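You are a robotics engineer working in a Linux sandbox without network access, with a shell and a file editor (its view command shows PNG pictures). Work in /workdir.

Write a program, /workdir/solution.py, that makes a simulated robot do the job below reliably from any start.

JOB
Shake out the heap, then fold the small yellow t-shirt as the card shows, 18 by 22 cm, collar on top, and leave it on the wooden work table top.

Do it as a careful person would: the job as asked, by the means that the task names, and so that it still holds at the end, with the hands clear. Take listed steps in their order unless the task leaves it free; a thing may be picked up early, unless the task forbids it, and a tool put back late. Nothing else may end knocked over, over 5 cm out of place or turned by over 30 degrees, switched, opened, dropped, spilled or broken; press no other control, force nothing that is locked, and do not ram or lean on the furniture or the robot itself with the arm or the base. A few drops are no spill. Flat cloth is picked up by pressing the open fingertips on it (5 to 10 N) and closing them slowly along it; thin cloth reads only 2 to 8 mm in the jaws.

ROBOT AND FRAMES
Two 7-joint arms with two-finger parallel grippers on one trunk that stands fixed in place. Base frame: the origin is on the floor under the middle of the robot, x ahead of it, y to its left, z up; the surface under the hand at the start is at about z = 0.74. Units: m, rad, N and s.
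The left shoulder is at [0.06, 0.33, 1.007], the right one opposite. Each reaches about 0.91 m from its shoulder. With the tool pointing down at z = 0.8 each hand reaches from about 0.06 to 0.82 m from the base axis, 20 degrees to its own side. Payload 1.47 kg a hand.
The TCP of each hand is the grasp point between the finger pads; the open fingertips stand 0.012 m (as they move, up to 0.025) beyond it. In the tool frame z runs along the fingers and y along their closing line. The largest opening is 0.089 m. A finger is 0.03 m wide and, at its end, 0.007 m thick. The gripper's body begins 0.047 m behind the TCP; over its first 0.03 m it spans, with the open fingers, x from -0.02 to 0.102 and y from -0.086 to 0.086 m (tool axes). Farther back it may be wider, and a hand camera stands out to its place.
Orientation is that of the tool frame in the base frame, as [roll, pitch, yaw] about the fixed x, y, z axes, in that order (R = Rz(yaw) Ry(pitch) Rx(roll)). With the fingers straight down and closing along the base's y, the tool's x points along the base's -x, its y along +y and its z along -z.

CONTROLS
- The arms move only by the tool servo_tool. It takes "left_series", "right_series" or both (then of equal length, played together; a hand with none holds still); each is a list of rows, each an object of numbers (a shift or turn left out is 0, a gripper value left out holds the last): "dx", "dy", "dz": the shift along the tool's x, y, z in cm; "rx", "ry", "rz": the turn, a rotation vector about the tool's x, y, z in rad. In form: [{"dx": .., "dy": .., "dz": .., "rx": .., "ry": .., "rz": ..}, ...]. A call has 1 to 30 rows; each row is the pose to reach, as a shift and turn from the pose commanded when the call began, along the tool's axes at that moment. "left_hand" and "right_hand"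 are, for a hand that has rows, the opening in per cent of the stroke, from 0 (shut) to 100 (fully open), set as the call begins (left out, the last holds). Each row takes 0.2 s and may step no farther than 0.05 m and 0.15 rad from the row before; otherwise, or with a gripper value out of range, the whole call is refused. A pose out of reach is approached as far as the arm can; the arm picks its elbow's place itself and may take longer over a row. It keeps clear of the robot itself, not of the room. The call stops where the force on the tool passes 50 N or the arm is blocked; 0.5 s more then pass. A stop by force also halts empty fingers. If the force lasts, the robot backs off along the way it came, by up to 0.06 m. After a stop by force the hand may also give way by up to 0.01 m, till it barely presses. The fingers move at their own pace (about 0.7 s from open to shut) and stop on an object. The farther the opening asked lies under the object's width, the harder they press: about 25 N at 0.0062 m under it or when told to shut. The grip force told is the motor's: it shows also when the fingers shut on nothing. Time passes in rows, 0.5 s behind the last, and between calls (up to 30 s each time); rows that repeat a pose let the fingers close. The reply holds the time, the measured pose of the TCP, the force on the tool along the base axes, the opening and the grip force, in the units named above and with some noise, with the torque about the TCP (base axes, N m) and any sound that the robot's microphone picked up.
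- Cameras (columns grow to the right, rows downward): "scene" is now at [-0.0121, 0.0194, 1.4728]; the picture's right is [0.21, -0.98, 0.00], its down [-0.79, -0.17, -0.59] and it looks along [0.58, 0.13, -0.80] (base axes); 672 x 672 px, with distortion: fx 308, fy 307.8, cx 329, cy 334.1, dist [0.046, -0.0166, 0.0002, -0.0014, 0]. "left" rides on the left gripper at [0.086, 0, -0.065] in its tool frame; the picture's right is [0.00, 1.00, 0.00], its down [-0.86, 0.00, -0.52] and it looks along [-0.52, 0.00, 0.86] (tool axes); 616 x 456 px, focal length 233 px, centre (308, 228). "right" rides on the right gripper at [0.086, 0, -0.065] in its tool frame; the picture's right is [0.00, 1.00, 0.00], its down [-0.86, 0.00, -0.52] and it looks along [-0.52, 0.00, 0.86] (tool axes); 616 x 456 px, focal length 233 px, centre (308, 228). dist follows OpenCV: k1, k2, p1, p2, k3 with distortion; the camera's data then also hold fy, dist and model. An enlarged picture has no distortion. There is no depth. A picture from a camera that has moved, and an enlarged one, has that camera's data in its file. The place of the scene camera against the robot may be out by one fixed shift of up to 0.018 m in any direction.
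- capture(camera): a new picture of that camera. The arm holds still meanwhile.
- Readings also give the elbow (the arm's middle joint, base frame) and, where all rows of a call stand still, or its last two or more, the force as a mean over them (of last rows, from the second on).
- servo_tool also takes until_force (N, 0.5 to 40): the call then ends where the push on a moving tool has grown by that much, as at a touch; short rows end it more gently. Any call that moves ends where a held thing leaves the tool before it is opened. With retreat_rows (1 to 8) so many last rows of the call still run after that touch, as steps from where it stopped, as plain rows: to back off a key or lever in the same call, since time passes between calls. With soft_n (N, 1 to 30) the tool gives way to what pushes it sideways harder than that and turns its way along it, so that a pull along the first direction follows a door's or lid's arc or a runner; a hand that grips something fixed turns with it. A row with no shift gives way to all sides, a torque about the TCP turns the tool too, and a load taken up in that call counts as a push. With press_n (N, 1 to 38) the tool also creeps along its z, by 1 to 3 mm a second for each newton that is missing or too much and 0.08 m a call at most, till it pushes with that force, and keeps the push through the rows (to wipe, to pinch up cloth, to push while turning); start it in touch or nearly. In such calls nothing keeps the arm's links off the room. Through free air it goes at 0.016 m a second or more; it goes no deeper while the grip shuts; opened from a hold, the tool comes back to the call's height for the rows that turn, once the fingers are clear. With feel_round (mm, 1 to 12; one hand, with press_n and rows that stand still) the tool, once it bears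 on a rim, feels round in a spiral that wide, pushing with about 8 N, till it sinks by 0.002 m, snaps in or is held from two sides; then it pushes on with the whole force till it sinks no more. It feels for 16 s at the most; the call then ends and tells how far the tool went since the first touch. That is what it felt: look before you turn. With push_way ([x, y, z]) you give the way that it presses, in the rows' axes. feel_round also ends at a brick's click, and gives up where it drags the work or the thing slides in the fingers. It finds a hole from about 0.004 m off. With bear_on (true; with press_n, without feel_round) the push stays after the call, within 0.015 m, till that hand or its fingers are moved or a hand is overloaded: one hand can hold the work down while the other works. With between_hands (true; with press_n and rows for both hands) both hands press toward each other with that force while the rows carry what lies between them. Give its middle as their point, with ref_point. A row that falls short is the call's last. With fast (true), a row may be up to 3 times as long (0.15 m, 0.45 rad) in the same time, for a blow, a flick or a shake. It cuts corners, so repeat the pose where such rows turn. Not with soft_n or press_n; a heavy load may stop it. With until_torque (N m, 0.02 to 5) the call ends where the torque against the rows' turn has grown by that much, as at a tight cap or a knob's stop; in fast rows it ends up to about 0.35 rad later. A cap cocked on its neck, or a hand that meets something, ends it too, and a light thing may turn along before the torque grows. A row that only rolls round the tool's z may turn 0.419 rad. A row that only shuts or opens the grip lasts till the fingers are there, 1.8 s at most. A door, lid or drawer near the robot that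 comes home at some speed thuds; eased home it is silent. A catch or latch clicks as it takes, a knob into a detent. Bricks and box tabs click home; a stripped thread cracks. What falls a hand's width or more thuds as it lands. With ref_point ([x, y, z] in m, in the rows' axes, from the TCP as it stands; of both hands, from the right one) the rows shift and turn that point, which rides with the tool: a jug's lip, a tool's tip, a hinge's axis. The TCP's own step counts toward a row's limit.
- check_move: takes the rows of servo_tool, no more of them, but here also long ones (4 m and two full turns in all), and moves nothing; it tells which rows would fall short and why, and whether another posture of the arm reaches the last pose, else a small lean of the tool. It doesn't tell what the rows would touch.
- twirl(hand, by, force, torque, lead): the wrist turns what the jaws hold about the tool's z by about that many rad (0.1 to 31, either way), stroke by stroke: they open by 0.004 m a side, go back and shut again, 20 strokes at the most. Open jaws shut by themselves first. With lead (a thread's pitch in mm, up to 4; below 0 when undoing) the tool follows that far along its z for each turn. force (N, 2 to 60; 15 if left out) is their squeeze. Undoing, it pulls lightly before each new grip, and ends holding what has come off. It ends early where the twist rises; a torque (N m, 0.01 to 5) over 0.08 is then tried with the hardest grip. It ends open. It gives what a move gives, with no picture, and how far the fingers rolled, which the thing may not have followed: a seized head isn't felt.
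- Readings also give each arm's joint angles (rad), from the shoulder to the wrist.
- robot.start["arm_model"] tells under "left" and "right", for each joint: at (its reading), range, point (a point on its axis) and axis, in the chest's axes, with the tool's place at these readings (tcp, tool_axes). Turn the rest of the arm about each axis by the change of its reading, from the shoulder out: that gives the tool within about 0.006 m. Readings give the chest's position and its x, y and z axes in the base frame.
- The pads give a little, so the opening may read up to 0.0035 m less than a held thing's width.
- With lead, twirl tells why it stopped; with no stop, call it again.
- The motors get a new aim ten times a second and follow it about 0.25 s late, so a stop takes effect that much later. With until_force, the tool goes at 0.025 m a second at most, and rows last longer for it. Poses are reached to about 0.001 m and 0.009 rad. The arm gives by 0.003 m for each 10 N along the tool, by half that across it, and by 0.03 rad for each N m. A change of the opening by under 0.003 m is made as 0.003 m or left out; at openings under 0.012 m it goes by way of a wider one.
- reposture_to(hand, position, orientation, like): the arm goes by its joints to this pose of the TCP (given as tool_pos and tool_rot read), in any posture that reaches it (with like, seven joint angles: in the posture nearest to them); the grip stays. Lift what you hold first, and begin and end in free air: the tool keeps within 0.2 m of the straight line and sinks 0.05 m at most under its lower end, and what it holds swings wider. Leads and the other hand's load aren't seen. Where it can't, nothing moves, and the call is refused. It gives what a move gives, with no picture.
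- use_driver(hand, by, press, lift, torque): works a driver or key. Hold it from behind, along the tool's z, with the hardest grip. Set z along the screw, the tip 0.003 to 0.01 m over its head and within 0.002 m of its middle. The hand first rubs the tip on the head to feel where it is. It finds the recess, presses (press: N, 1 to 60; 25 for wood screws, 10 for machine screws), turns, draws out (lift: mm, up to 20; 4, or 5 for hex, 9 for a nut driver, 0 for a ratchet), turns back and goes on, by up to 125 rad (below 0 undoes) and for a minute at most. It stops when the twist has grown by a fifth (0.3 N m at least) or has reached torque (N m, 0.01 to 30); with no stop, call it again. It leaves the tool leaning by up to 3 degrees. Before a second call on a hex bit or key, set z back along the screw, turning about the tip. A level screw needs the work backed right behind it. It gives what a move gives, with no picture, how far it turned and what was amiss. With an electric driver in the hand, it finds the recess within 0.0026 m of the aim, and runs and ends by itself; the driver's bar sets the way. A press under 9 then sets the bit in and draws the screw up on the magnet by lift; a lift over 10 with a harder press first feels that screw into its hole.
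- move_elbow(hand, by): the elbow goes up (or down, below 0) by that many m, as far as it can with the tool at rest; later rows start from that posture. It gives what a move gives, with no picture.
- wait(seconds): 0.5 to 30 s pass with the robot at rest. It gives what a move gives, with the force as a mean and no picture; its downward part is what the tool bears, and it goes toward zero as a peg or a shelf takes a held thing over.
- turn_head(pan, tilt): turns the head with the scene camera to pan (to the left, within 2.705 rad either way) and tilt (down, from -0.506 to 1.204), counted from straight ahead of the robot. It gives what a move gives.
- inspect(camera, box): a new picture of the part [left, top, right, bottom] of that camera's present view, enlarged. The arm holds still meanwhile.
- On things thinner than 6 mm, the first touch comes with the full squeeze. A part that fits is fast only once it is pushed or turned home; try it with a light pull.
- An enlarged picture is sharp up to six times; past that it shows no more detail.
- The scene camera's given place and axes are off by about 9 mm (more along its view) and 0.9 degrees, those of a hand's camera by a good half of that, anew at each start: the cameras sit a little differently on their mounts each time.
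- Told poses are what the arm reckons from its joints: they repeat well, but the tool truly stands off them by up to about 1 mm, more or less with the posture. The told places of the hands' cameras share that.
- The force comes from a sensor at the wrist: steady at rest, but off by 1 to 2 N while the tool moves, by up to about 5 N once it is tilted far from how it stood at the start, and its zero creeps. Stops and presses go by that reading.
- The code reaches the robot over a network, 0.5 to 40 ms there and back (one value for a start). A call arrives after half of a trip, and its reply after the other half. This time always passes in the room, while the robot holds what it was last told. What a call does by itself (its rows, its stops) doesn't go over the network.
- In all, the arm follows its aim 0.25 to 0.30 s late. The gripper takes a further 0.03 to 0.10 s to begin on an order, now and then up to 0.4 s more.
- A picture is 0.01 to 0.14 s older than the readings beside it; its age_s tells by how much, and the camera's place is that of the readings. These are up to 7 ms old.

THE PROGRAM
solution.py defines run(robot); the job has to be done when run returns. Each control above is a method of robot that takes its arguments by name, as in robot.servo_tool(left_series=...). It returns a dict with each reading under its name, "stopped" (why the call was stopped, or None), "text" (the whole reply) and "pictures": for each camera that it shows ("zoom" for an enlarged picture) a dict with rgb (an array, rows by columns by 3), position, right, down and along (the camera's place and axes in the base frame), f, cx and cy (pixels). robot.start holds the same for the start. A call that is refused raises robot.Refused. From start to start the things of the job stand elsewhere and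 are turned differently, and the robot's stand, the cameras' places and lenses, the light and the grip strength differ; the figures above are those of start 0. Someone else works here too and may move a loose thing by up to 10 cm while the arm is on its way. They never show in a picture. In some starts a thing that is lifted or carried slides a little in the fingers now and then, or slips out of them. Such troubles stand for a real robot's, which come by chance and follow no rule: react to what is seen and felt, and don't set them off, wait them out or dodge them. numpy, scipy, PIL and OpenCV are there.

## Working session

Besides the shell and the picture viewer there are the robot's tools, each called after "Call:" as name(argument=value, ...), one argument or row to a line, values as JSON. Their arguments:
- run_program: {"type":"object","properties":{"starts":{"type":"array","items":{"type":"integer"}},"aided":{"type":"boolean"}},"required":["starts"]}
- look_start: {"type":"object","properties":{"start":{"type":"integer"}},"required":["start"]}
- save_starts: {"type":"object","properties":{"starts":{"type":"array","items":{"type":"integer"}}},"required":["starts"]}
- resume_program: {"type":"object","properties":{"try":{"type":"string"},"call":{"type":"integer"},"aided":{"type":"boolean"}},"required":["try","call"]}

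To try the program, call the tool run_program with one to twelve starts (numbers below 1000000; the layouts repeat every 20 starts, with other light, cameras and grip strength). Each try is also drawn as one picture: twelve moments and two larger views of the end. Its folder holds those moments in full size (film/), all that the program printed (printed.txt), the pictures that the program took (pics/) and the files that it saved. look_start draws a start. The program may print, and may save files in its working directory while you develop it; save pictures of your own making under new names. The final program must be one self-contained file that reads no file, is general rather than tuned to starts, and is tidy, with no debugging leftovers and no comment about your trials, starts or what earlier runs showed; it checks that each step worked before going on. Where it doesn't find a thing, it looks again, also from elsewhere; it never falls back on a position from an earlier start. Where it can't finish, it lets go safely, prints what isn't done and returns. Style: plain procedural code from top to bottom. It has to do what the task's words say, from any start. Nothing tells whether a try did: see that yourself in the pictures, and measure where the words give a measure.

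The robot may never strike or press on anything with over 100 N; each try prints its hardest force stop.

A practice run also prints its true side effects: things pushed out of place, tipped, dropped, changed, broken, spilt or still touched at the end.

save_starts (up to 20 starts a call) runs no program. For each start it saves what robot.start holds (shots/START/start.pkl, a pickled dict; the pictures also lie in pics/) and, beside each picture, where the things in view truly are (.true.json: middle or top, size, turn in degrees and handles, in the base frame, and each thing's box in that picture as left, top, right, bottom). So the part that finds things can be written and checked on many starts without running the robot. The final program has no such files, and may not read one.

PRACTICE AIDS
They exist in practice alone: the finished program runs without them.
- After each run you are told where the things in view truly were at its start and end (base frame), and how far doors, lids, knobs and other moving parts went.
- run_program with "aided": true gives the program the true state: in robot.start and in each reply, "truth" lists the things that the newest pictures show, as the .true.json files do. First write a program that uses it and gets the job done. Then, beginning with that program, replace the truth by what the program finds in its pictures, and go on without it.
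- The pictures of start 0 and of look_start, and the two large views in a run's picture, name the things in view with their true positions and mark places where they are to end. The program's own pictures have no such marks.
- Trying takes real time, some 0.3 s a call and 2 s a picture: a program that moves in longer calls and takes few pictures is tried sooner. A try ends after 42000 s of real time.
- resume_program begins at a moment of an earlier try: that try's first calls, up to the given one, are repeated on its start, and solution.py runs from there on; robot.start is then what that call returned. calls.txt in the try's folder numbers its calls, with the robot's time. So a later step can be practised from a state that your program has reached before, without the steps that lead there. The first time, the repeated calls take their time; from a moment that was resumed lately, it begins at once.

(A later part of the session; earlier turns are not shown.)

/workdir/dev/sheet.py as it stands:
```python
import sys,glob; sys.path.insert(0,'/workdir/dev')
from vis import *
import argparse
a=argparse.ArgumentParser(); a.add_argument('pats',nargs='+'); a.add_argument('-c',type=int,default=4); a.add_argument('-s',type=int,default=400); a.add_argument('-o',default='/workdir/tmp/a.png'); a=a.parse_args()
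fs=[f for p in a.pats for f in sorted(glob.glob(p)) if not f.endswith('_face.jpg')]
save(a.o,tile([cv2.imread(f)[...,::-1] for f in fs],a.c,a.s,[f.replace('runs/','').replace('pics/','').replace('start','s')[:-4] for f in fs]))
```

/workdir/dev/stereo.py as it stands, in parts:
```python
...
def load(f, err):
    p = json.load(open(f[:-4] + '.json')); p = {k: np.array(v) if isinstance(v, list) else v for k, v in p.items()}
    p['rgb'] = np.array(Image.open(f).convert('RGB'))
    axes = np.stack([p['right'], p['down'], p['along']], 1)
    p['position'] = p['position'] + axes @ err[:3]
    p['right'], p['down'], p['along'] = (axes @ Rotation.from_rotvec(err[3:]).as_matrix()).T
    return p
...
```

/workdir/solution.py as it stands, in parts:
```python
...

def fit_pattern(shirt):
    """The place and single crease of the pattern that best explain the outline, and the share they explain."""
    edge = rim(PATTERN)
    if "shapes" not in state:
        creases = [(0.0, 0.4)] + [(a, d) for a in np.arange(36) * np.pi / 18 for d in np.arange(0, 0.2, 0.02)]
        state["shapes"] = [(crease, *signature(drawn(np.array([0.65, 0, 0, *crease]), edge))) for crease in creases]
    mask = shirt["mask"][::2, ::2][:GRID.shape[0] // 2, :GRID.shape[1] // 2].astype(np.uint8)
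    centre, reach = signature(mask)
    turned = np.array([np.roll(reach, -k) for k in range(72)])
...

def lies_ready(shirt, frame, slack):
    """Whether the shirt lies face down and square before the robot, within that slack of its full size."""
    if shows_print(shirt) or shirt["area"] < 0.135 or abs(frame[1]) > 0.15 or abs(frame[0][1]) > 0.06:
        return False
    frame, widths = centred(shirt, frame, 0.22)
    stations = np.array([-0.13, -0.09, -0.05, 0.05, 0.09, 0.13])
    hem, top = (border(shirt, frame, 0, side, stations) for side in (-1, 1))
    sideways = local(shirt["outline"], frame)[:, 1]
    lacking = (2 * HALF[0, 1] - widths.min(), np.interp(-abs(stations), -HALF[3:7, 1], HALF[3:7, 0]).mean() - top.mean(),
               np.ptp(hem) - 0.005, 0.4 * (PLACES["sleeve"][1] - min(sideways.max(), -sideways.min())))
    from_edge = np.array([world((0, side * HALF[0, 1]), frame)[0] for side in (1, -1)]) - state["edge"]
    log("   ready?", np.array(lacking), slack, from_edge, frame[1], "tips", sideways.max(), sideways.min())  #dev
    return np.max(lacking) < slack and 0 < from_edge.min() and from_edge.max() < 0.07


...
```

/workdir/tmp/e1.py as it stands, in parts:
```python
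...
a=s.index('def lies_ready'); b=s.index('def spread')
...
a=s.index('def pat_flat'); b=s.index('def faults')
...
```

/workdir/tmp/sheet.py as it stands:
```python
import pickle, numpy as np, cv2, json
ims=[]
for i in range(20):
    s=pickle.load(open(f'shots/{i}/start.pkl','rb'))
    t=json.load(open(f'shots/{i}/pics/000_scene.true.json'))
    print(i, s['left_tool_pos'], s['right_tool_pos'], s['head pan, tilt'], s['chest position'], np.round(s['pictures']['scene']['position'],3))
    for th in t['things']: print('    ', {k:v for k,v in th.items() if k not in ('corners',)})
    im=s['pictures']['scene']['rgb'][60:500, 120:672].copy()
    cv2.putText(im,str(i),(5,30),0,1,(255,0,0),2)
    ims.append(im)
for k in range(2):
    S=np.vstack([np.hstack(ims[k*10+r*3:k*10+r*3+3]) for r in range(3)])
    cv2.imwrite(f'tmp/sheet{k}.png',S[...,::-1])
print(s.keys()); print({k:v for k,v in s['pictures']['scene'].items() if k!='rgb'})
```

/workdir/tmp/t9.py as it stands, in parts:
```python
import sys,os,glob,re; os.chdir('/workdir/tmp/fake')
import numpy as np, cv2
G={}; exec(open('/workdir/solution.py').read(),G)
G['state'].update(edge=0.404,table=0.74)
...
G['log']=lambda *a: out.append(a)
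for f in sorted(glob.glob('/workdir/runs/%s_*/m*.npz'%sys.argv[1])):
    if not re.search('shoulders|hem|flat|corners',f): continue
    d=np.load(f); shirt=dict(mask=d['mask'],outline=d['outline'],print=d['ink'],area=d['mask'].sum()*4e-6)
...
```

View /workdir/tmp/a.png

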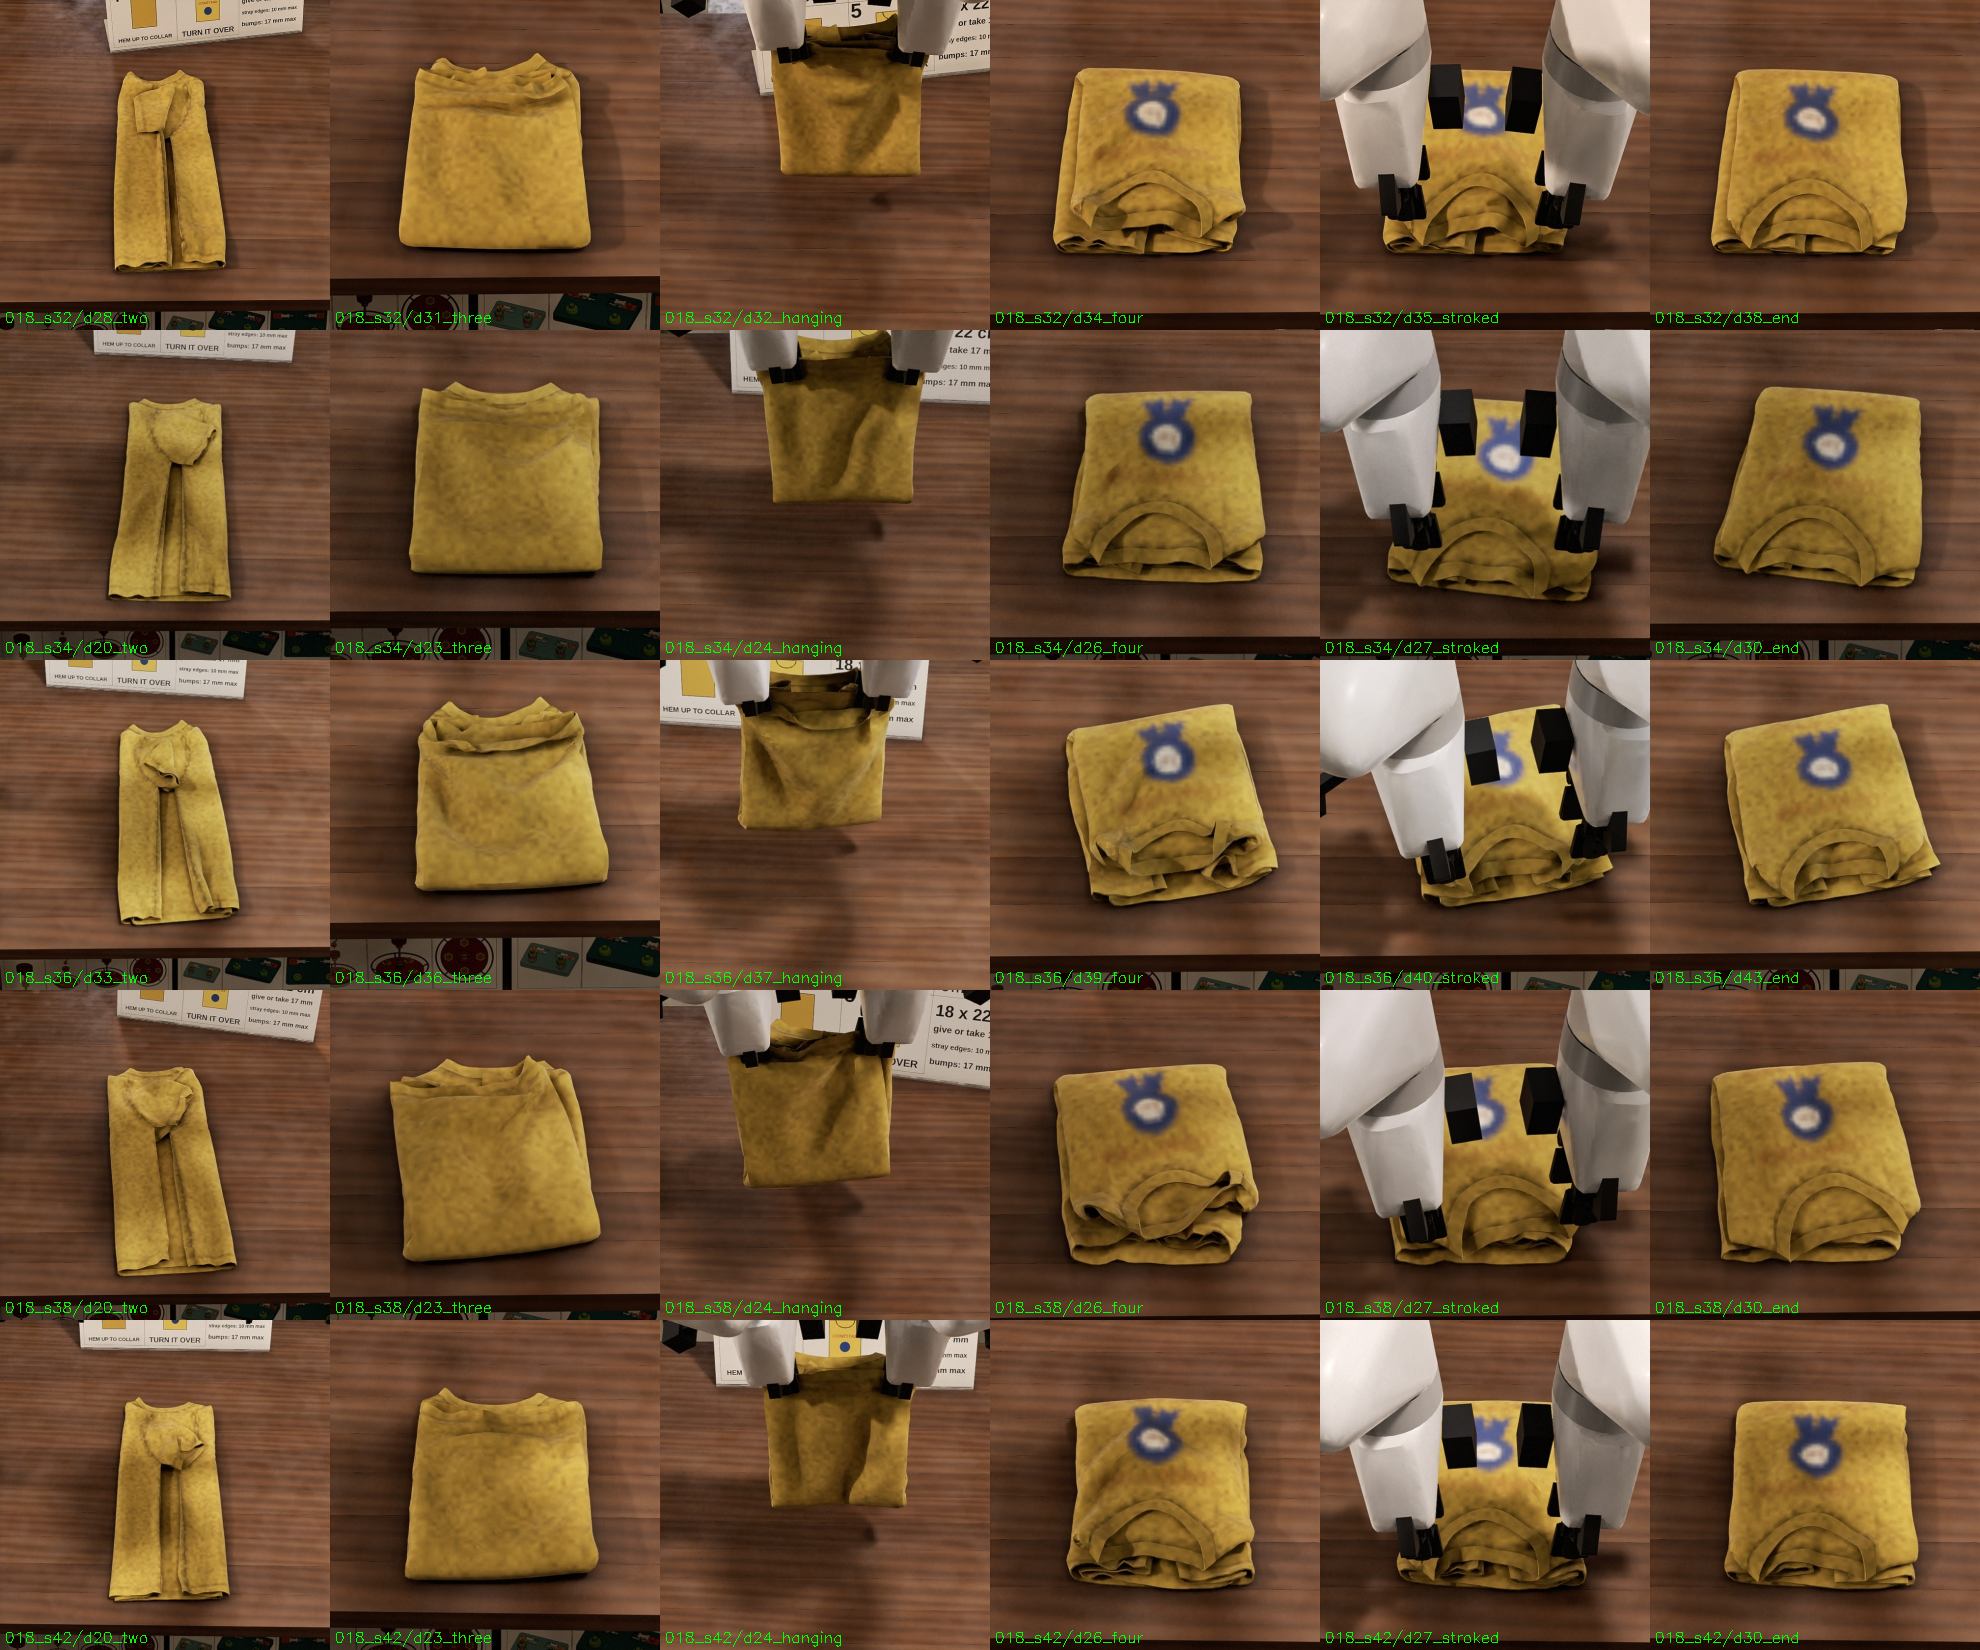

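```bash
cd /workdir && python3 dev/sheet.py 'runs/011_start3/d0[6-9]*.jpg' 'runs/011_start3/d1*.jpg' 'runs/012_start3/d0[89]*.jpg' 'runs/012_start3/d11*.jpg' 'runs/013_start3/d0[457]*.jpg' 'runs/014_start3/d0[457]*.jpg' 'runs/015_start3/d0[89]*.jpg' 'runs/015_start3/d11*.jpg' -c 6 -s 330; for r in 011 012 013 014 015; do grep "V.update\|V\[" runs/${r}_start3/solution.py | tail -2;  grep "closed\|hanging" runs/${r}_start3/log.txt | tail -2| cut -c1-200; done; for s in 32 33 34 36 37 38 40 42 43; do echo $s; sed -n '/^## three/,$p' runs/018_start$s/log.txt | grep -A2 "closed\|hanging\|turned" | grep -v "  Q\|^--" | sed -E 's/ F \[[^]]*\]//g' | cut -c1-175;  done
```

```text
        V.update(lenient=True)
  closed t 199.4 | l [0.418, 0.062, 0.745] F [1.1, 0.4, 6.3] w 0.0025 | r [0.428, -0.081, 0.745] F [-0.3, 0.6, 5.7] w 0.0029
  closed t 218.6 | l [0.512, 0.069, 0.75] F [0.1, 0.5, 7.5] w 0.0061 | r [0.519, -0.069, 0.75] F [-0.5, 0.3, 6.8] w 0.0044
        V.update(lenient=True)
  closed t 217.1 | l [0.646, 0.064, 0.747] F [-2.0, 0.8, 9.2] w 0.0044 | r [0.652, -0.05, 0.748] F [-1.6, 0.1, 9.7] w 0.0047
  hanging t 219.7 | l [0.714, 0.07, 0.983] F [0.9, -0.2, -0.3] w 0.004 | r [0.72, -0.05, 0.982] F [0.3, 0.6, -0.6] w 0.004
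        V.update(lenient=True, deep=0.042, open=50, turn_lean=-0.06, force=10)
  closed t 221.5 | l [0.624, 0.061, 0.749] F [-2.2, -0.6, 10.5] w 0.0097 | r [0.631, -0.05, 0.749] F [-0.8, 1.2, 8.7] w 0.0076
  hanging t 224.3 | l [0.713, 0.072, 0.983] F [0.6, -1.3, -0.2] w 0.0087 | r [0.721, -0.049, 0.982] F [0.1, 1.7, -0.8] w 0.0068
        V.update(lenient=True, deep=0.030, open=45, turn_lean=-0.16, force=10)
  closed t 220.1 | l [0.634, 0.063, 0.747] F [-2.6, 1.1, 11.2] w 0.0068 | r [0.64, -0.05, 0.748] F [-2.6, 0.0, 11.6] w 0.0055
  hanging t 222.8 | l [0.713, 0.071, 0.984] F [0.8, 0.0, -0.3] w 0.0061 | r [0.72, -0.048, 0.982] F [0.1, 0.6, -0.4] w 0.0044
        V.update(lenient=True, short=0.030, deep=0.048, open=50, turn_lean=-0.1, force=10)
  closed t 218.6 | l [0.613, 0.062, 0.747] F [-2.0, 0.1, 10.3] w 0.0065 | r [0.62, -0.049, 0.748] F [-1.1, 0.1, 9.5] w 0.0076
  hanging t 221.5 | l [0.711, 0.073, 0.982] F [0.7, -0.3, -0.6] w 0.0061 | r [0.716, -0.047, 0.982] F [0.4, 0.9, -0.1] w 0.0068
32
  closed t 289.6 | l [0.606, 0.032, 0.747] w 0.0079 | r [0.601, -0.08, 0.747] w 0.0065
     T H [[0.625, -0.04, 0.76], [0.631, -0.003, 0.759]] S [[0.602, 0.014, 0.744], [0.541, -0.027, 0.753]] N [0.639, -0.018, 0.758] open 0.23 top 0.779 {}
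  hanging t 292.2 | l [0.728, 0.031, 0.983] w 0.0067 | r [0.722, -0.089, 0.984] w 0.0056
     T H [[0.731, -0.042, 1.005], [0.74, -0.005, 1.007]] S [[0.728, 0.013, 0.974], [0.729, -0.038, 0.911]] N [0.743, -0.023, 1.006] open 0.07 top 1.021 {}
  turned t 295.0 | l [0.508, 0.039, 0.762] w 0.0067 | r [0.503, -0.079, 0.762] w 0.0056
     T H [[0.503, -0.031, 0.784], [0.52, 0.004, 0.787]] S [[0.522, 0.022, 0.748], [0.58, -0.032, 0.756]] N [0.526, -0.013, 0.785] open 0.21 top 0.798 {}
33
  closed t 335.0 | l [0.601, 0.045, 0.747] w 0.0084 | r [0.602, -0.067, 0.748] w 0.0041
     T H [[0.626, -0.042, 0.751], [0.621, 0.009, 0.766]] S [[0.602, 0.03, 0.746], [0.525, 0.01, 0.753]] N [0.638, -0.028, 0.743] open 0.24 top 0.782 {}
  closed t 349.4 | l [0.598, 0.047, 0.747] w 0.0072 | r [0.597, -0.065, 0.747] w 0.0053
     T H [[0.622, -0.042, 0.753], [0.616, 0.007, 0.759]] S [[0.599, 0.031, 0.751], [0.525, 0.011, 0.753]] N [0.639, -0.027, 0.743] open 0.24 top 0.783 {}
  hanging t 352.1 | l [0.72, 0.05, 0.983] w 0.0067 | r [0.718, -0.071, 0.983] w 0.0048
     T H [[0.737, -0.046, 0.994], [0.728, 0.008, 0.997]] S [[0.72, 0.034, 0.987], [0.714, 0.012, 0.891]] N [0.759, 0.083, 0.919] open 0.12 top 1.015 {}
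  turned t 354.7 | l [0.501, 0.051, 0.762] w 0.0067 | r [0.498, -0.068, 0.764] w 0.0048
     T H [[0.516, -0.047, 0.772], [0.51, 0.01, 0.781]] S [[0.501, 0.035, 0.767], [0.583, -0.003, 0.757]] N [0.568, 0.083, 0.775] open 0.2 top 0.8 {}
34
  closed t 281.7 | l [0.614, 0.047, 0.749] w 0.008 | r [0.611, -0.065, 0.747] w 0.0072
     T H [[0.622, -0.033, 0.75], [0.625, 0.025, 0.757]] S [[0.573, -0.079, 0.749], [0.585, 0.023, 0.751]] N [0.656, -0.002, 0.744] open 0.24 top 0.782 {}
  hanging t 284.3 | l [0.728, 0.048, 0.983] w 0.0072 | r [0.723, -0.07, 0.984] w 0.0068
     T H [[0.731, -0.038, 0.989], [0.735, 0.026, 0.995]] S [[0.723, -0.084, 0.94], [0.728, 0.022, 0.945]] N [0.758, 0.001, 1.005] open 0.09 top 1.02 {}
  turned t 287.7 | l [0.508, 0.053, 0.762] w 0.0072 | r [0.506, -0.065, 0.762] w 0.0068
     T H [[0.514, -0.033, 0.769], [0.516, 0.031, 0.775]] S [[0.541, -0.08, 0.746], [0.543, 0.026, 0.75]] N [0.531, 0.007, 0.791] open 0.2 top 0.803 {}
36
  closed t 335.5 | l [0.602, 0.069, 0.748] w 0.007 | r [0.608, -0.044, 0.75] w 0.007
     T H [[0.61, -0.029, 0.749], [0.615, 0.046, 0.777]] S [[0.555, 0.035, 0.763], [0.55, 0.022, 0.751]] N [0.644, 0.017, 0.749] open 0.24 top 0.78 {}
  hanging t 337.9 | l [0.72, 0.08, 0.983] w 0.0064 | r [0.726, -0.041, 0.982] w 0.0064
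     T H [[0.728, -0.026, 0.983], [0.715, 0.052, 1.015]] S [[0.717, 0.045, 0.925], [0.737, 0.032, 0.917]] N [0.748, 0.024, 1.001] open 0.08 top 1.015 {}
  turned t 340.6 | l [0.499, 0.065, 0.762] w 0.0064 | r [0.509, -0.053, 0.761] w 0.0064
     T H [[0.511, -0.038, 0.762], [0.496, 0.039, 0.794]] S [[0.564, 0.012, 0.748], [0.569, 0.027, 0.763]] N [0.525, 0.012, 0.784] open 0.22 top 0.798 {}
37
  closed t 234.8 | l [0.618, 0.059, 0.747] w 0.0084 | r [0.611, -0.052, 0.749] w 0.0088
     T H [[0.621, -0.025, 0.771], [0.624, 0.03, 0.763]] S [[0.577, -0.033, 0.751], [0.568, 0.046, 0.749]] N [0.649, 0.0, 0.745] open 0.25 top 0.777 {}
  hanging t 237.4 | l [0.726, 0.058, 0.984] w 0.0073 | r [0.72, -0.063, 0.982] w 0.008
     T H [[0.716, -0.034, 1.006], [0.716, 0.025, 0.999]] S [[0.723, -0.043, 0.94], [0.727, 0.038, 0.927]] N [0.745, -0.007, 1.0] open 0.08 top 1.011 {}
  turned t 240.0 | l [0.507, 0.068, 0.763] w 0.0073 | r [0.5, -0.048, 0.763] w 0.008
     T H [[0.494, -0.019, 0.787], [0.498, 0.035, 0.776]] S [[0.544, -0.034, 0.749], [0.558, 0.049, 0.757]] N [0.523, 0.007, 0.784] open 0.21 top 0.795 {}
38
  closed t 258.0 | l [0.611, 0.051, 0.748] w 0.0079 | r [0.623, -0.061, 0.747] w 0.0076
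     T H [[0.632, -0.025, 0.749], [0.62, 0.014, 0.749]] S [[0.596, -0.073, 0.747], [0.556, 0.018, 0.751]] N [0.649, -0.02, 0.747] open 0.24 top 0.782 {}
  hanging t 260.8 | l [0.715, 0.067, 0.983] w 0.0069 | r [0.728, -0.053, 0.982] w 0.0059
     T H [[0.733, -0.011, 0.988], [0.721, 0.028, 0.986]] S [[0.723, -0.061, 0.947], [0.719, 0.033, 0.908]] N [0.75, -0.009, 0.987] open 0.09 top 1.013 {}
  turned t 263.6 | l [0.497, 0.039, 0.763] w 0.0069 | r [0.509, -0.075, 0.763] w 0.0059
     T H [[0.512, -0.03, 0.771], [0.502, 0.0, 0.767]] S [[0.539, -0.083, 0.748], [0.571, 0.015, 0.764]] N [0.519, -0.034, 0.782] open 0.21 top 0.802 {}
40
  closed t 285.8 | l [0.604, 0.069, 0.747] w 0.0082 | r [0.602, -0.041, 0.747] w 0.0085
     T H [[0.613, -0.013, 0.745], [0.615, 0.051, 0.753]] S [[0.559, -0.029, 0.75], [0.547, 0.056, 0.747]] N [0.636, 0.005, 0.749] open 0.24 top 0.783 {}
  hanging t 288.4 | l [0.726, 0.074, 0.983] w 0.0071 | r [0.725, -0.047, 0.984] w 0.0071
     T H [[0.739, -0.02, 0.985], [0.734, 0.054, 0.995]] S [[0.729, -0.032, 0.934], [0.734, 0.055, 0.918]] N [0.745, 0.009, 1.002] open 0.08 top 1.014 {}
  turned t 291.0 | l [0.507, 0.075, 0.762] w 0.0075 | r [0.507, -0.043, 0.762] w 0.0071
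     T H [[0.521, -0.018, 0.768], [0.513, 0.054, 0.775]] S [[0.55, -0.027, 0.756], [0.563, 0.061, 0.765]] N [0.524, 0.011, 0.785] open 0.2 top 0.795 {}
42
  closed t 248.0 | l [0.608, 0.05, 0.749] w 0.0075 | r [0.608, -0.065, 0.748] w 0.0104
     T H [[0.612, -0.033, 0.749], [0.628, 0.027, 0.749]] S [[0.551, -0.06, 0.751], [0.564, 0.021, 0.752]] N [0.647, 0.001, 0.743] open 0.24 top 0.78 {}
  hanging t 250.6 | l [0.725, 0.052, 0.984] w 0.0064 | r [0.726, -0.069, 0.983] w 0.0085
     T H [[0.73, -0.037, 0.985], [0.742, 0.027, 0.998]] S [[0.723, -0.06, 0.922], [0.734, 0.02, 0.933]] N [0.762, 0.001, 0.997] open 0.09 top 1.016 {}
  turned t 253.5 | l [0.506, 0.051, 0.763] w 0.0064 | r [0.506, -0.066, 0.763] w 0.0085
     T H [[0.51, -0.034, 0.765], [0.519, 0.025, 0.781]] S [[0.572, -0.06, 0.754], [0.556, 0.022, 0.758]] N [0.531, 0.004, 0.79] open 0.2 top 0.803 {}
43
  closed t 288.5 | l [0.602, 0.069, 0.749] w 0.0081 | r [0.605, -0.043, 0.748] w 0.0071
     T H [[0.618, -0.028, 0.774], [0.605, 0.057, 0.757]] S [[0.553, -0.023, 0.753], [0.559, 0.019, 0.755]] N [0.643, 0.009, 0.744] open 0.26 top 0.787 {}
  hanging t 291.1 | l [0.721, 0.076, 0.983] w 0.0077 | r [0.723, -0.045, 0.982] w 0.0059
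     T H [[0.722, -0.027, 1.012], [0.72, 0.065, 0.992]] S [[0.72, -0.016, 0.922], [0.719, 0.027, 0.927]] N [0.778, 0.034, 0.979] open 0.12 top 1.017 {}
  turned t 293.7 | l [0.501, 0.07, 0.762] w 0.0077 | r [0.504, -0.049, 0.763] w 0.0059
     T H [[0.502, -0.03, 0.793], [0.5, 0.059, 0.772]] S [[0.565, -0.019, 0.749], [0.556, 0.03, 0.75]] N [0.524, 0.032, 0.794] open 0.21 top 0.807 {}
```

View /workdir/tmp/a.png

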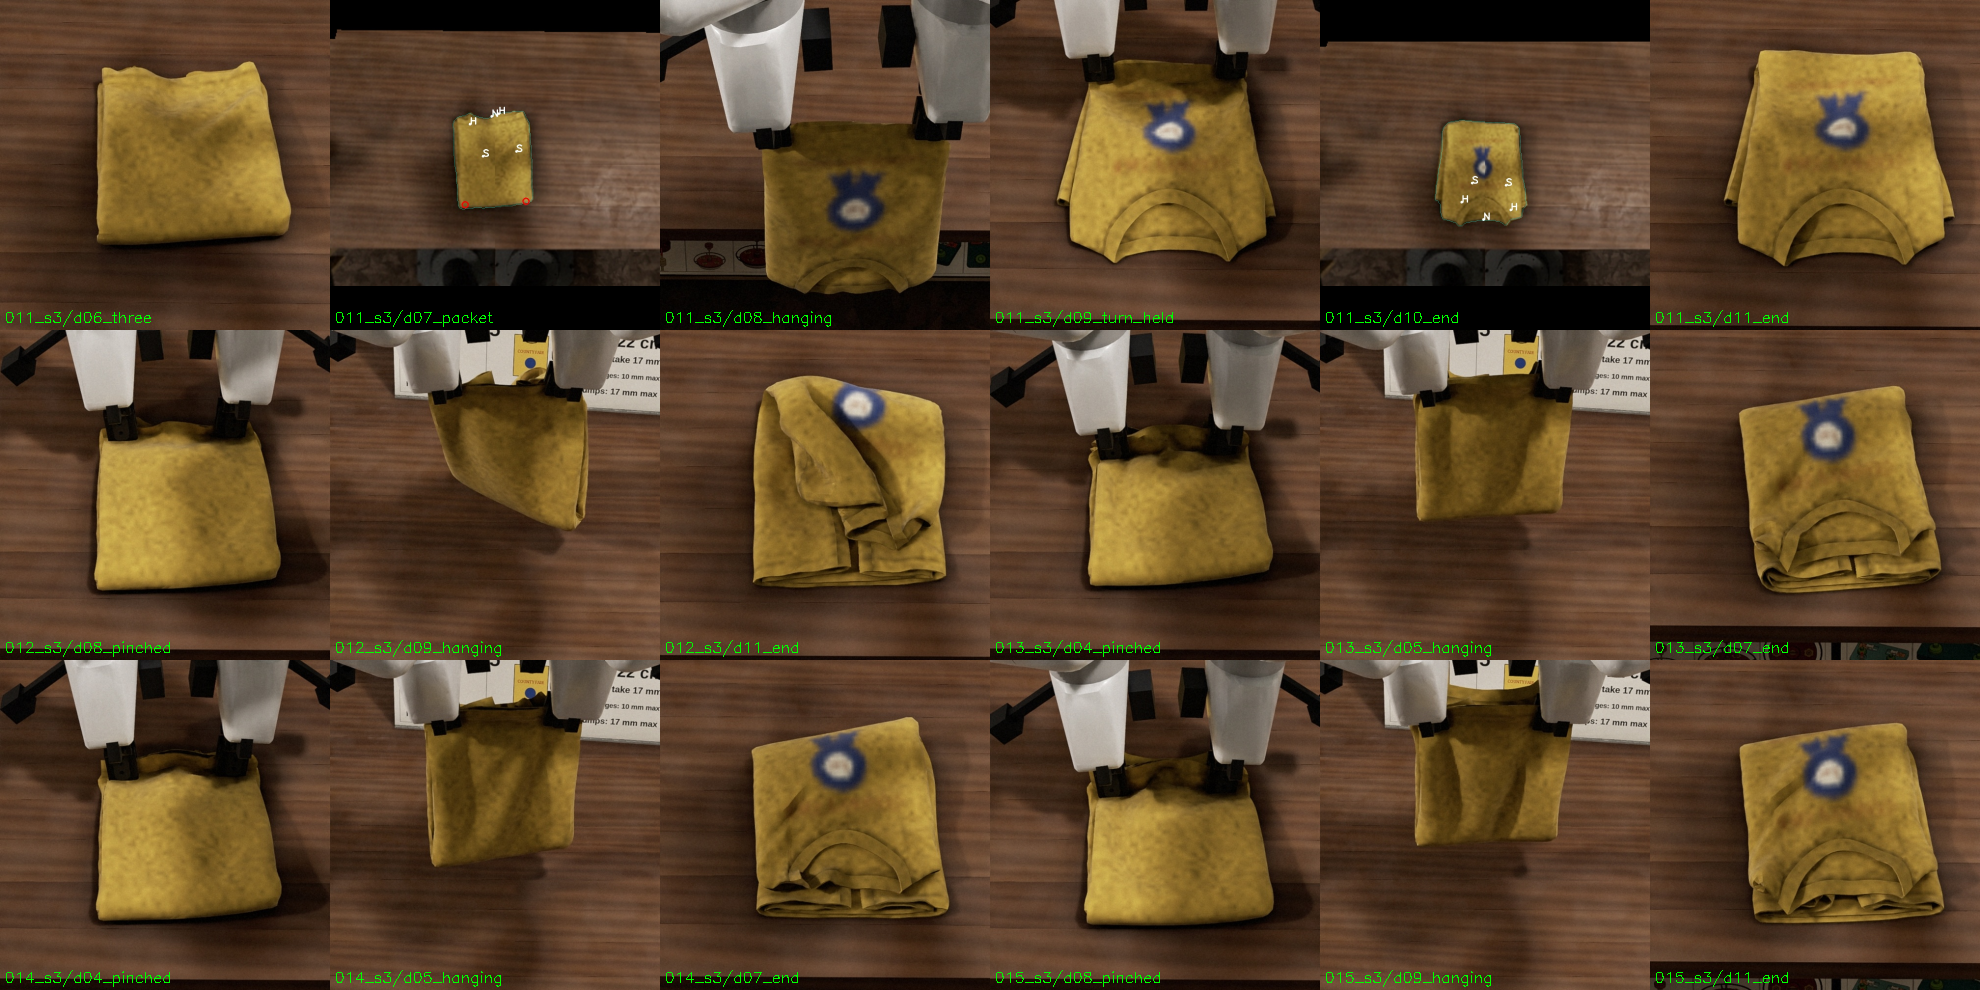

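```bash
cd /workdir && head -12 runs/019_start24/log.txt | cut -c1-200; sed -n '160,170p' runs/019_start24/calls.txt; echo; echo == 41; tail -22 runs/018_start41/log.txt | cut -c1-210; for s in 32 36 43 34 37; do echo == $s; grep -B9 -A3 "MISS 0.\(0[2-9]\|1\)" runs/018_start$s/log.txt | grep -v "^     T\|^   [LR] \|near\|far" | tail -n +12 | cut -c1-190 | head -32; done
```

```text
start 19:43:45
      servo 6 rows 1.8 s 15 real   
REPOSTURE left [1.435, -0.185, -0.925, 1.794, -0.325, 1.187, 0.572]
REPOSTURE right [1.311, -0.175, -0.813, 1.812, -0.307, 1.169, 0.569]
      servo 1 rows 0.8 s 3 real   
look t 261.3 | l [0.55, 0.15, 1.101] F [-0.5, 0.6, 0.0] w 0.0887 | r [0.55, -0.15, 1.101] F [-0.4, 0.1, 0.0] w 0.0887
        Q [0.243, -0.115, 0.155, 1.817, -0.12, 1.138, 0.436] [0.246, -0.113, 0.152, 1.813, -0.115, 1.141, 0.431]
     T H [[0.484, -0.03, 0.766], [0.477, 0.007, 0.758]] S [[0.555, -0.041, 0.76], [0.565, 0.029, 0.766]] N [0.559, 0.085, 0.778] open 0.26 top 0.806 {}
## four frame [0.449, -0.009] 0.113
   L [0.057, 0.082, 0.089, 0.095, 0.093, 0.095, 0.094, 0.096, 0.1, 0.086, 0.057]
   R [-0.082, -0.088, -0.088, -0.096, -0.099, -0.099, -0.097, -0.093, -0.085, -0.075, -0.07]
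   near [0.007, -0.003, -0.005, -0.003, -0.001, 0.004, 0.006, 0.012, 0.018]
160 243.4 s servo_tool
161 245.6 s servo_tool
162 249.0 s servo_tool
163 249.1 s inspect
164 252.6 s servo_tool
165 254.6 s servo_tool
166 254.6 s capture
167 256.4 s servo_tool
168 258.5 s reposture_to
169 260.5 s reposture_to
170 261.3 s servo_tool

== 41
      servo 4 rows 1.4 s 37 real   GAP 0.119
  pressed t 213.7 | l [0.453, -0.164, 0.743] F [-0.9, 0.4, 6.0] w 0.0355 | r [0.776, -0.216, 0.744] F [-0.3, -1.1, 5.2] w 0.0365
        Q [0.841, 0.754, 0.094, 1.564, -0.18, 0.785, 1.042] [0.183, 1.058, -0.038, 1.03, 0.019, 0.934, 0.143]
     T H [[0.441, -0.17, 0.75], [0.44, 0.142, 0.75]] S [[0.778, 0.188, 0.741], [0.778, -0.218, 0.741]] N [0.861, 0.009, 0.742] open 0.97 top 0.759 {}
      servo 3 rows 1.5 s 54 real   GAP 0.118
  closed t 215.2 | l [0.455, -0.164, 0.743] F [-0.2, 1.5, 6.4] w 0.0026 | r [0.777, -0.215, 0.744] F [-0.6, 0.6, 5.8] w 0.0035
        Q [0.84, 0.754, 0.094, 1.562, -0.18, 0.784, 1.04] [0.182, 1.056, -0.035, 1.033, 0.021, 0.927, 0.141]
     T H [[0.447, -0.164, 0.745], [0.432, 0.126, 0.75]] S [[0.773, 0.184, 0.741], [0.775, -0.217, 0.743]] N [0.858, 0.003, 0.742] open 0.97 top 0.759 {}
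      servo 4 rows 2.2 s 74 real  MISS 0.006 
      servo 5 rows 2.4 s 82 real   GAP 0.144
  folded t 219.8 | l [0.453, -0.041, 0.763] F [1.3, -1.9, 1.6] w 0.0026 | r [0.769, 0.022, 0.762] F [0.5, -0.4, 0.8] w 0.0035
        Q [0.597, 0.433, 0.038, 2.48, -0.361, -0.417, 1.012] [0.654, 1.061, -0.236, 1.164, -0.171, 0.473, 0.71]
     T H [[0.446, -0.041, 0.763], [0.432, 0.127, 0.75]] S [[0.773, 0.184, 0.741], [0.767, 0.021, 0.76]] N [0.858, 0.003, 0.742] open 0.72 top 0.779 {}
      servo 7 rows 2.8 s 55 real   GAP 0.144
  released t 222.6 | l [0.437, 0.02, 0.844] F [1.6, -2.1, 1.5] w 0.0403 | r [0.744, 0.063, 0.846] F [0.6, -1.0, 0.5] w 0.0397
        Q [-0.309, 0.134, 0.696, 2.525, -1.354, -0.23, 1.778] [0.735, 0.925, -0.248, 1.154, -0.176, 0.635, 0.738]
     T H [[0.443, -0.035, 0.756], [0.432, 0.127, 0.75]] S [[0.773, 0.184, 0.741], [0.761, 0.039, 0.762]] N [0.858, 0.003, 0.742] open 0.72 top 0.763 {}
      servo 3 rows 3.2 s 13 real   
      servo 4 rows 1.3 s 5 real   
REPOSTURE left [-0.787, 0.504, 1.525, 1.51, -0.716, 1.361, 0.73]
      servo 9 rows 2.7 s 10 real   
end 229.8 17:32:15
== 32
== ['heap', 'line', 'corners', 'shoulders', 'shoulders', 'shoulders', 'hem', 'shoulders'] 0.943 [0.677, -0.006, 0.031, 1.601, 0.162] 17:30:59
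   ready? [-0.001, 0.008, -0.001, 0.021] 0.024 [0.046, 0.049] 0.008 tips 0.195 -0.222
## flat frame [0.454, -0.012] 0.008
   side left u 0.016 jaws 0.155 width 0.086
   side right u 0.32 jaws 0.21 width 0.086
      servo 5 rows 2.7 s 11 real  MISS 0.057 GAP 0.099
      servo 5 rows 1.9 s 9 real  MISS 0.123 GAP 0.105
      servo 4 rows 1.3 s 6 real   GAP 0.132
  pressed t 211.0 | l [0.488, -0.133, 0.859] F [0.3, 0.0, 0.7] w 0.036 | r [0.776, -0.219, 0.816] F [0.1, 0.2, 0.1] w 0.0355
        Q [0.744, 0.56, 0.138, 1.539, -0.187, 0.979, 0.963] [0.283, 0.972, -0.237, 0.991, 0.206, 1.08, 0.065]
== 36
== ['heap', 'line', 'corners', 'hem', 'shoulders', 'shoulders', 'shoulders', 'hem', 'shoulders'] 0.926 [0.666, 0.015, 0.093, 1.723, 0.167] 17:44:18
   ready? [0.012, 0.011, -0.001, 0.017] 0.024 [0.03, 0.052] 0.07 tips 0.206 -0.218
## flat frame [0.445, -0.009] 0.07
   side left u 0.018 jaws 0.151 width 0.086
   side right u 0.33 jaws 0.213 width 0.086
      servo 5 rows 2.7 s 10 real  MISS 0.056 GAP 0.095
      servo 5 rows 1.9 s 7 real  MISS 0.121 GAP 0.100
      servo 4 rows 1.3 s 5 real   GAP 0.128
  pressed t 245.3 | l [0.49, -0.124, 0.853] F [-0.2, -0.3, 0.2] w 0.0355 | r [0.79, -0.199, 0.817] F [-0.4, 0.4, -0.3] w 0.0352
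        Q [0.899, 0.553, -0.072, 1.564, -0.056, 0.962, 0.93] [0.26, 0.956, -0.141, 1.028, 0.112, 0.967, 0.07]
--
## flat frame [0.445, -0.009] 0.072
   side left u 0.018 jaws 0.149 width 0.086
   side right u 0.33 jaws 0.207 width 0.086
      servo 5 rows 2.1 s 8 real  MISS 0.018 GAP 0.093
      servo 4 rows 0.8 s 3 real  MISS 0.113 GAP 0.097
      servo 4 rows 1.3 s 5 real   GAP 0.105
  pressed t 255.9 | l [0.478, -0.142, 0.85] F [-0.4, 0.0, 0.3] w 0.0358 | r [0.792, -0.192, 0.805] F [0.0, 0.7, -0.1] w 0.0358
        Q [0.909, 0.59, -0.047, 1.506, -0.056, 0.998, 0.965] [0.26, 0.986, -0.12, 1.009, 0.089, 0.955, 0.086]
== 43
== ['heap', 'line', 'corners', 'corners', 'shoulders', 'shoulders', 'shoulders'] 0.953 [0.65, 0.009, 0.065, 4.499, 0.179] 17:39:29
   ready? [0.007, -0.002, 0.012, 0.012] 0.02 [0.009, 0.025] 0.051 tips 0.236 -0.218
## flat frame [0.419, 0.002] 0.051
   side left u 0.03 jaws 0.152 width 0.086
   side right u 0.337 jaws 0.213 width 0.086
      servo 5 rows 2.7 s 10 real  MISS 0.025 GAP 0.105
      servo 4 rows 3.4 s 42 real   GAP 0.112
      servo 4 rows 1.3 s 39 real   GAP 0.116
  pressed t 212.4 | l [0.459, -0.15, 0.744] F [-1.6, 0.5, 6.6] w 0.0357 | r [0.772, -0.193, 0.744] F [-1.0, -0.7, 4.7] w 0.036
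== 34
      servo 6 rows 1.9 s 60 real   GAP 0.118
  folded t 211.3 | l [0.462, -0.052, 0.763] F [1.0, 0.5, 1.0] w 0.0025 | r [0.78, 0.022, 0.764] F [-2.3, 0.9, 0.6] w 0.0021
        Q [0.611, 0.466, -0.017, 2.403, -0.559, -0.396, 1.155] [0.929, 1.197, -0.667, 1.173, 0.393, 0.4, 0.508]
      servo 7 rows 3.3 s 56 real   GAP 0.117
  released t 214.6 | l [0.447, 0.009, 0.844] F [1.0, 0.5, 1.0] w 0.0395 | r [0.755, 0.063, 0.844] F [-2.1, 0.4, 1.0] w 0.0401
        Q [-0.052, 0.202, 0.442, 2.361, -1.738, -0.251, 2.142] [1.033, 1.065, -0.731, 1.192, 0.34, 0.539, 0.565]
      servo 3 rows 2.7 s 12 real   
      servo 4 rows 2.3 s 11 real  MISS 0.068 
REPOSTURE left [0.74, 0.935, -1.408, 0.771, -2.119, -1.658, 3.065]
REPOSTURE right [1.056, 0.14, -0.763, 1.573, -0.009, 1.148, 0.321]
      servo 1 rows 0.8 s 4 real   
== 37
      servo 7 rows 2.7 s 87 real   GAP 0.116
  folded t 169.4 | l [0.465, -0.054, 0.762] F [0.0, -0.2, 0.2] w 0.0024 | r [0.775, 0.026, 0.762] F [-0.2, -0.8, 0.1] w 0.0028
        Q [1.037, 0.567, -0.55, 2.288, -1.011, -0.546, 1.7] [0.852, 1.145, -0.531, 1.168, 0.143, 0.414, 0.661]
      servo 7 rows 3.2 s 50 real   GAP 0.116
  released t 172.6 | l [0.452, 0.008, 0.843] F [0.1, 0.0, 0.4] w 0.0395 | r [0.751, 0.067, 0.843] F [0.6, -0.9, -0.1] w 0.0395
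        Q [0.963, 0.237, -0.623, 2.361, -1.567, -0.456, 2.049] [0.948, 1.016, -0.579, 1.166, 0.113, 0.569, 0.702]
      servo 3 rows 2.3 s 9 real   
      servo 4 rows 1.7 s 6 real  MISS 0.064 
REPOSTURE left [0.752, 0.927, -1.417, 0.787, -2.121, -1.642, 3.061]
      servo 1 rows 1.6 s 5 real   
look t 182.6 | l [0.619, 0.15, 1.101] F [-0.2, -0.2, 0.0] w 0.0886 | r [0.62, -0.152, 1.101] F [-0.1, -0.4, -0.2] w 0.0889
```

```bash
cd /workdir && cat > tmp/t10.py <<'EOF'
import sys,os,glob,re; os.chdir('/workdir/tmp/fake')
import numpy as np, cv2
G={}; exec(open('/workdir/solution.py').read(),G)
G['state'].update(edge=0.404,table=0.74)
out=[]; G['log']=lambda *a: out.append(a)
tiles=[]
for f in sorted(glob.glob('/workdir/runs/%s_*/m*.npz'%sys.argv[1])):
    if not re.search('shoulders|hem|flat|corners',f): continue
    d=np.load(f); shirt=dict(mask=d['mask'],outline=d['outline'],print=d['ink'],area=d['mask'].sum()*4e-6)
    if shirt['area']<0.12 or len(d['ink'])>50: continue
    fit,share=G['fit_pattern'](shirt)
    if abs(G['wrap'](fit[2]))>0.3: continue
    shirt['area']=0.14
    frame=(G['placed'](fit,(0,0)),G['wrap'](fit[2]))
    out.clear()
    try: r=G['lies_ready'](shirt,frame,0.012)
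    except Exception: continue
    name=f.split('start')[1][:-4]
    if tiles and name[:2]==last[:2] and 'flat' in name and 'flat' in last: continue
    last=name
    im=cv2.imread(f.replace('/m','/d').replace('.npz','.jpg'))[60:620,70:690].copy()
    cv2.putText(im,name+' '+(str(np.round(out[0][1]*1000).astype(int).tolist()) if out else ''),(5,550),0,0.85,(255,255,255),2); tiles.append(im)
while len(tiles)%6: tiles.append(tiles[0]*0)
cv2.imwrite('/workdir/tmp/a.png',cv2.resize(np.vstack([np.hstack(tiles[i:i+6]) for i in range(0,len(tiles),6)]),None,fx=0.53,fy=0.53,interpolation=cv2.INTER_AREA))
EOF
python3 tmp/t10.py 018
```

```text
(no output)
```

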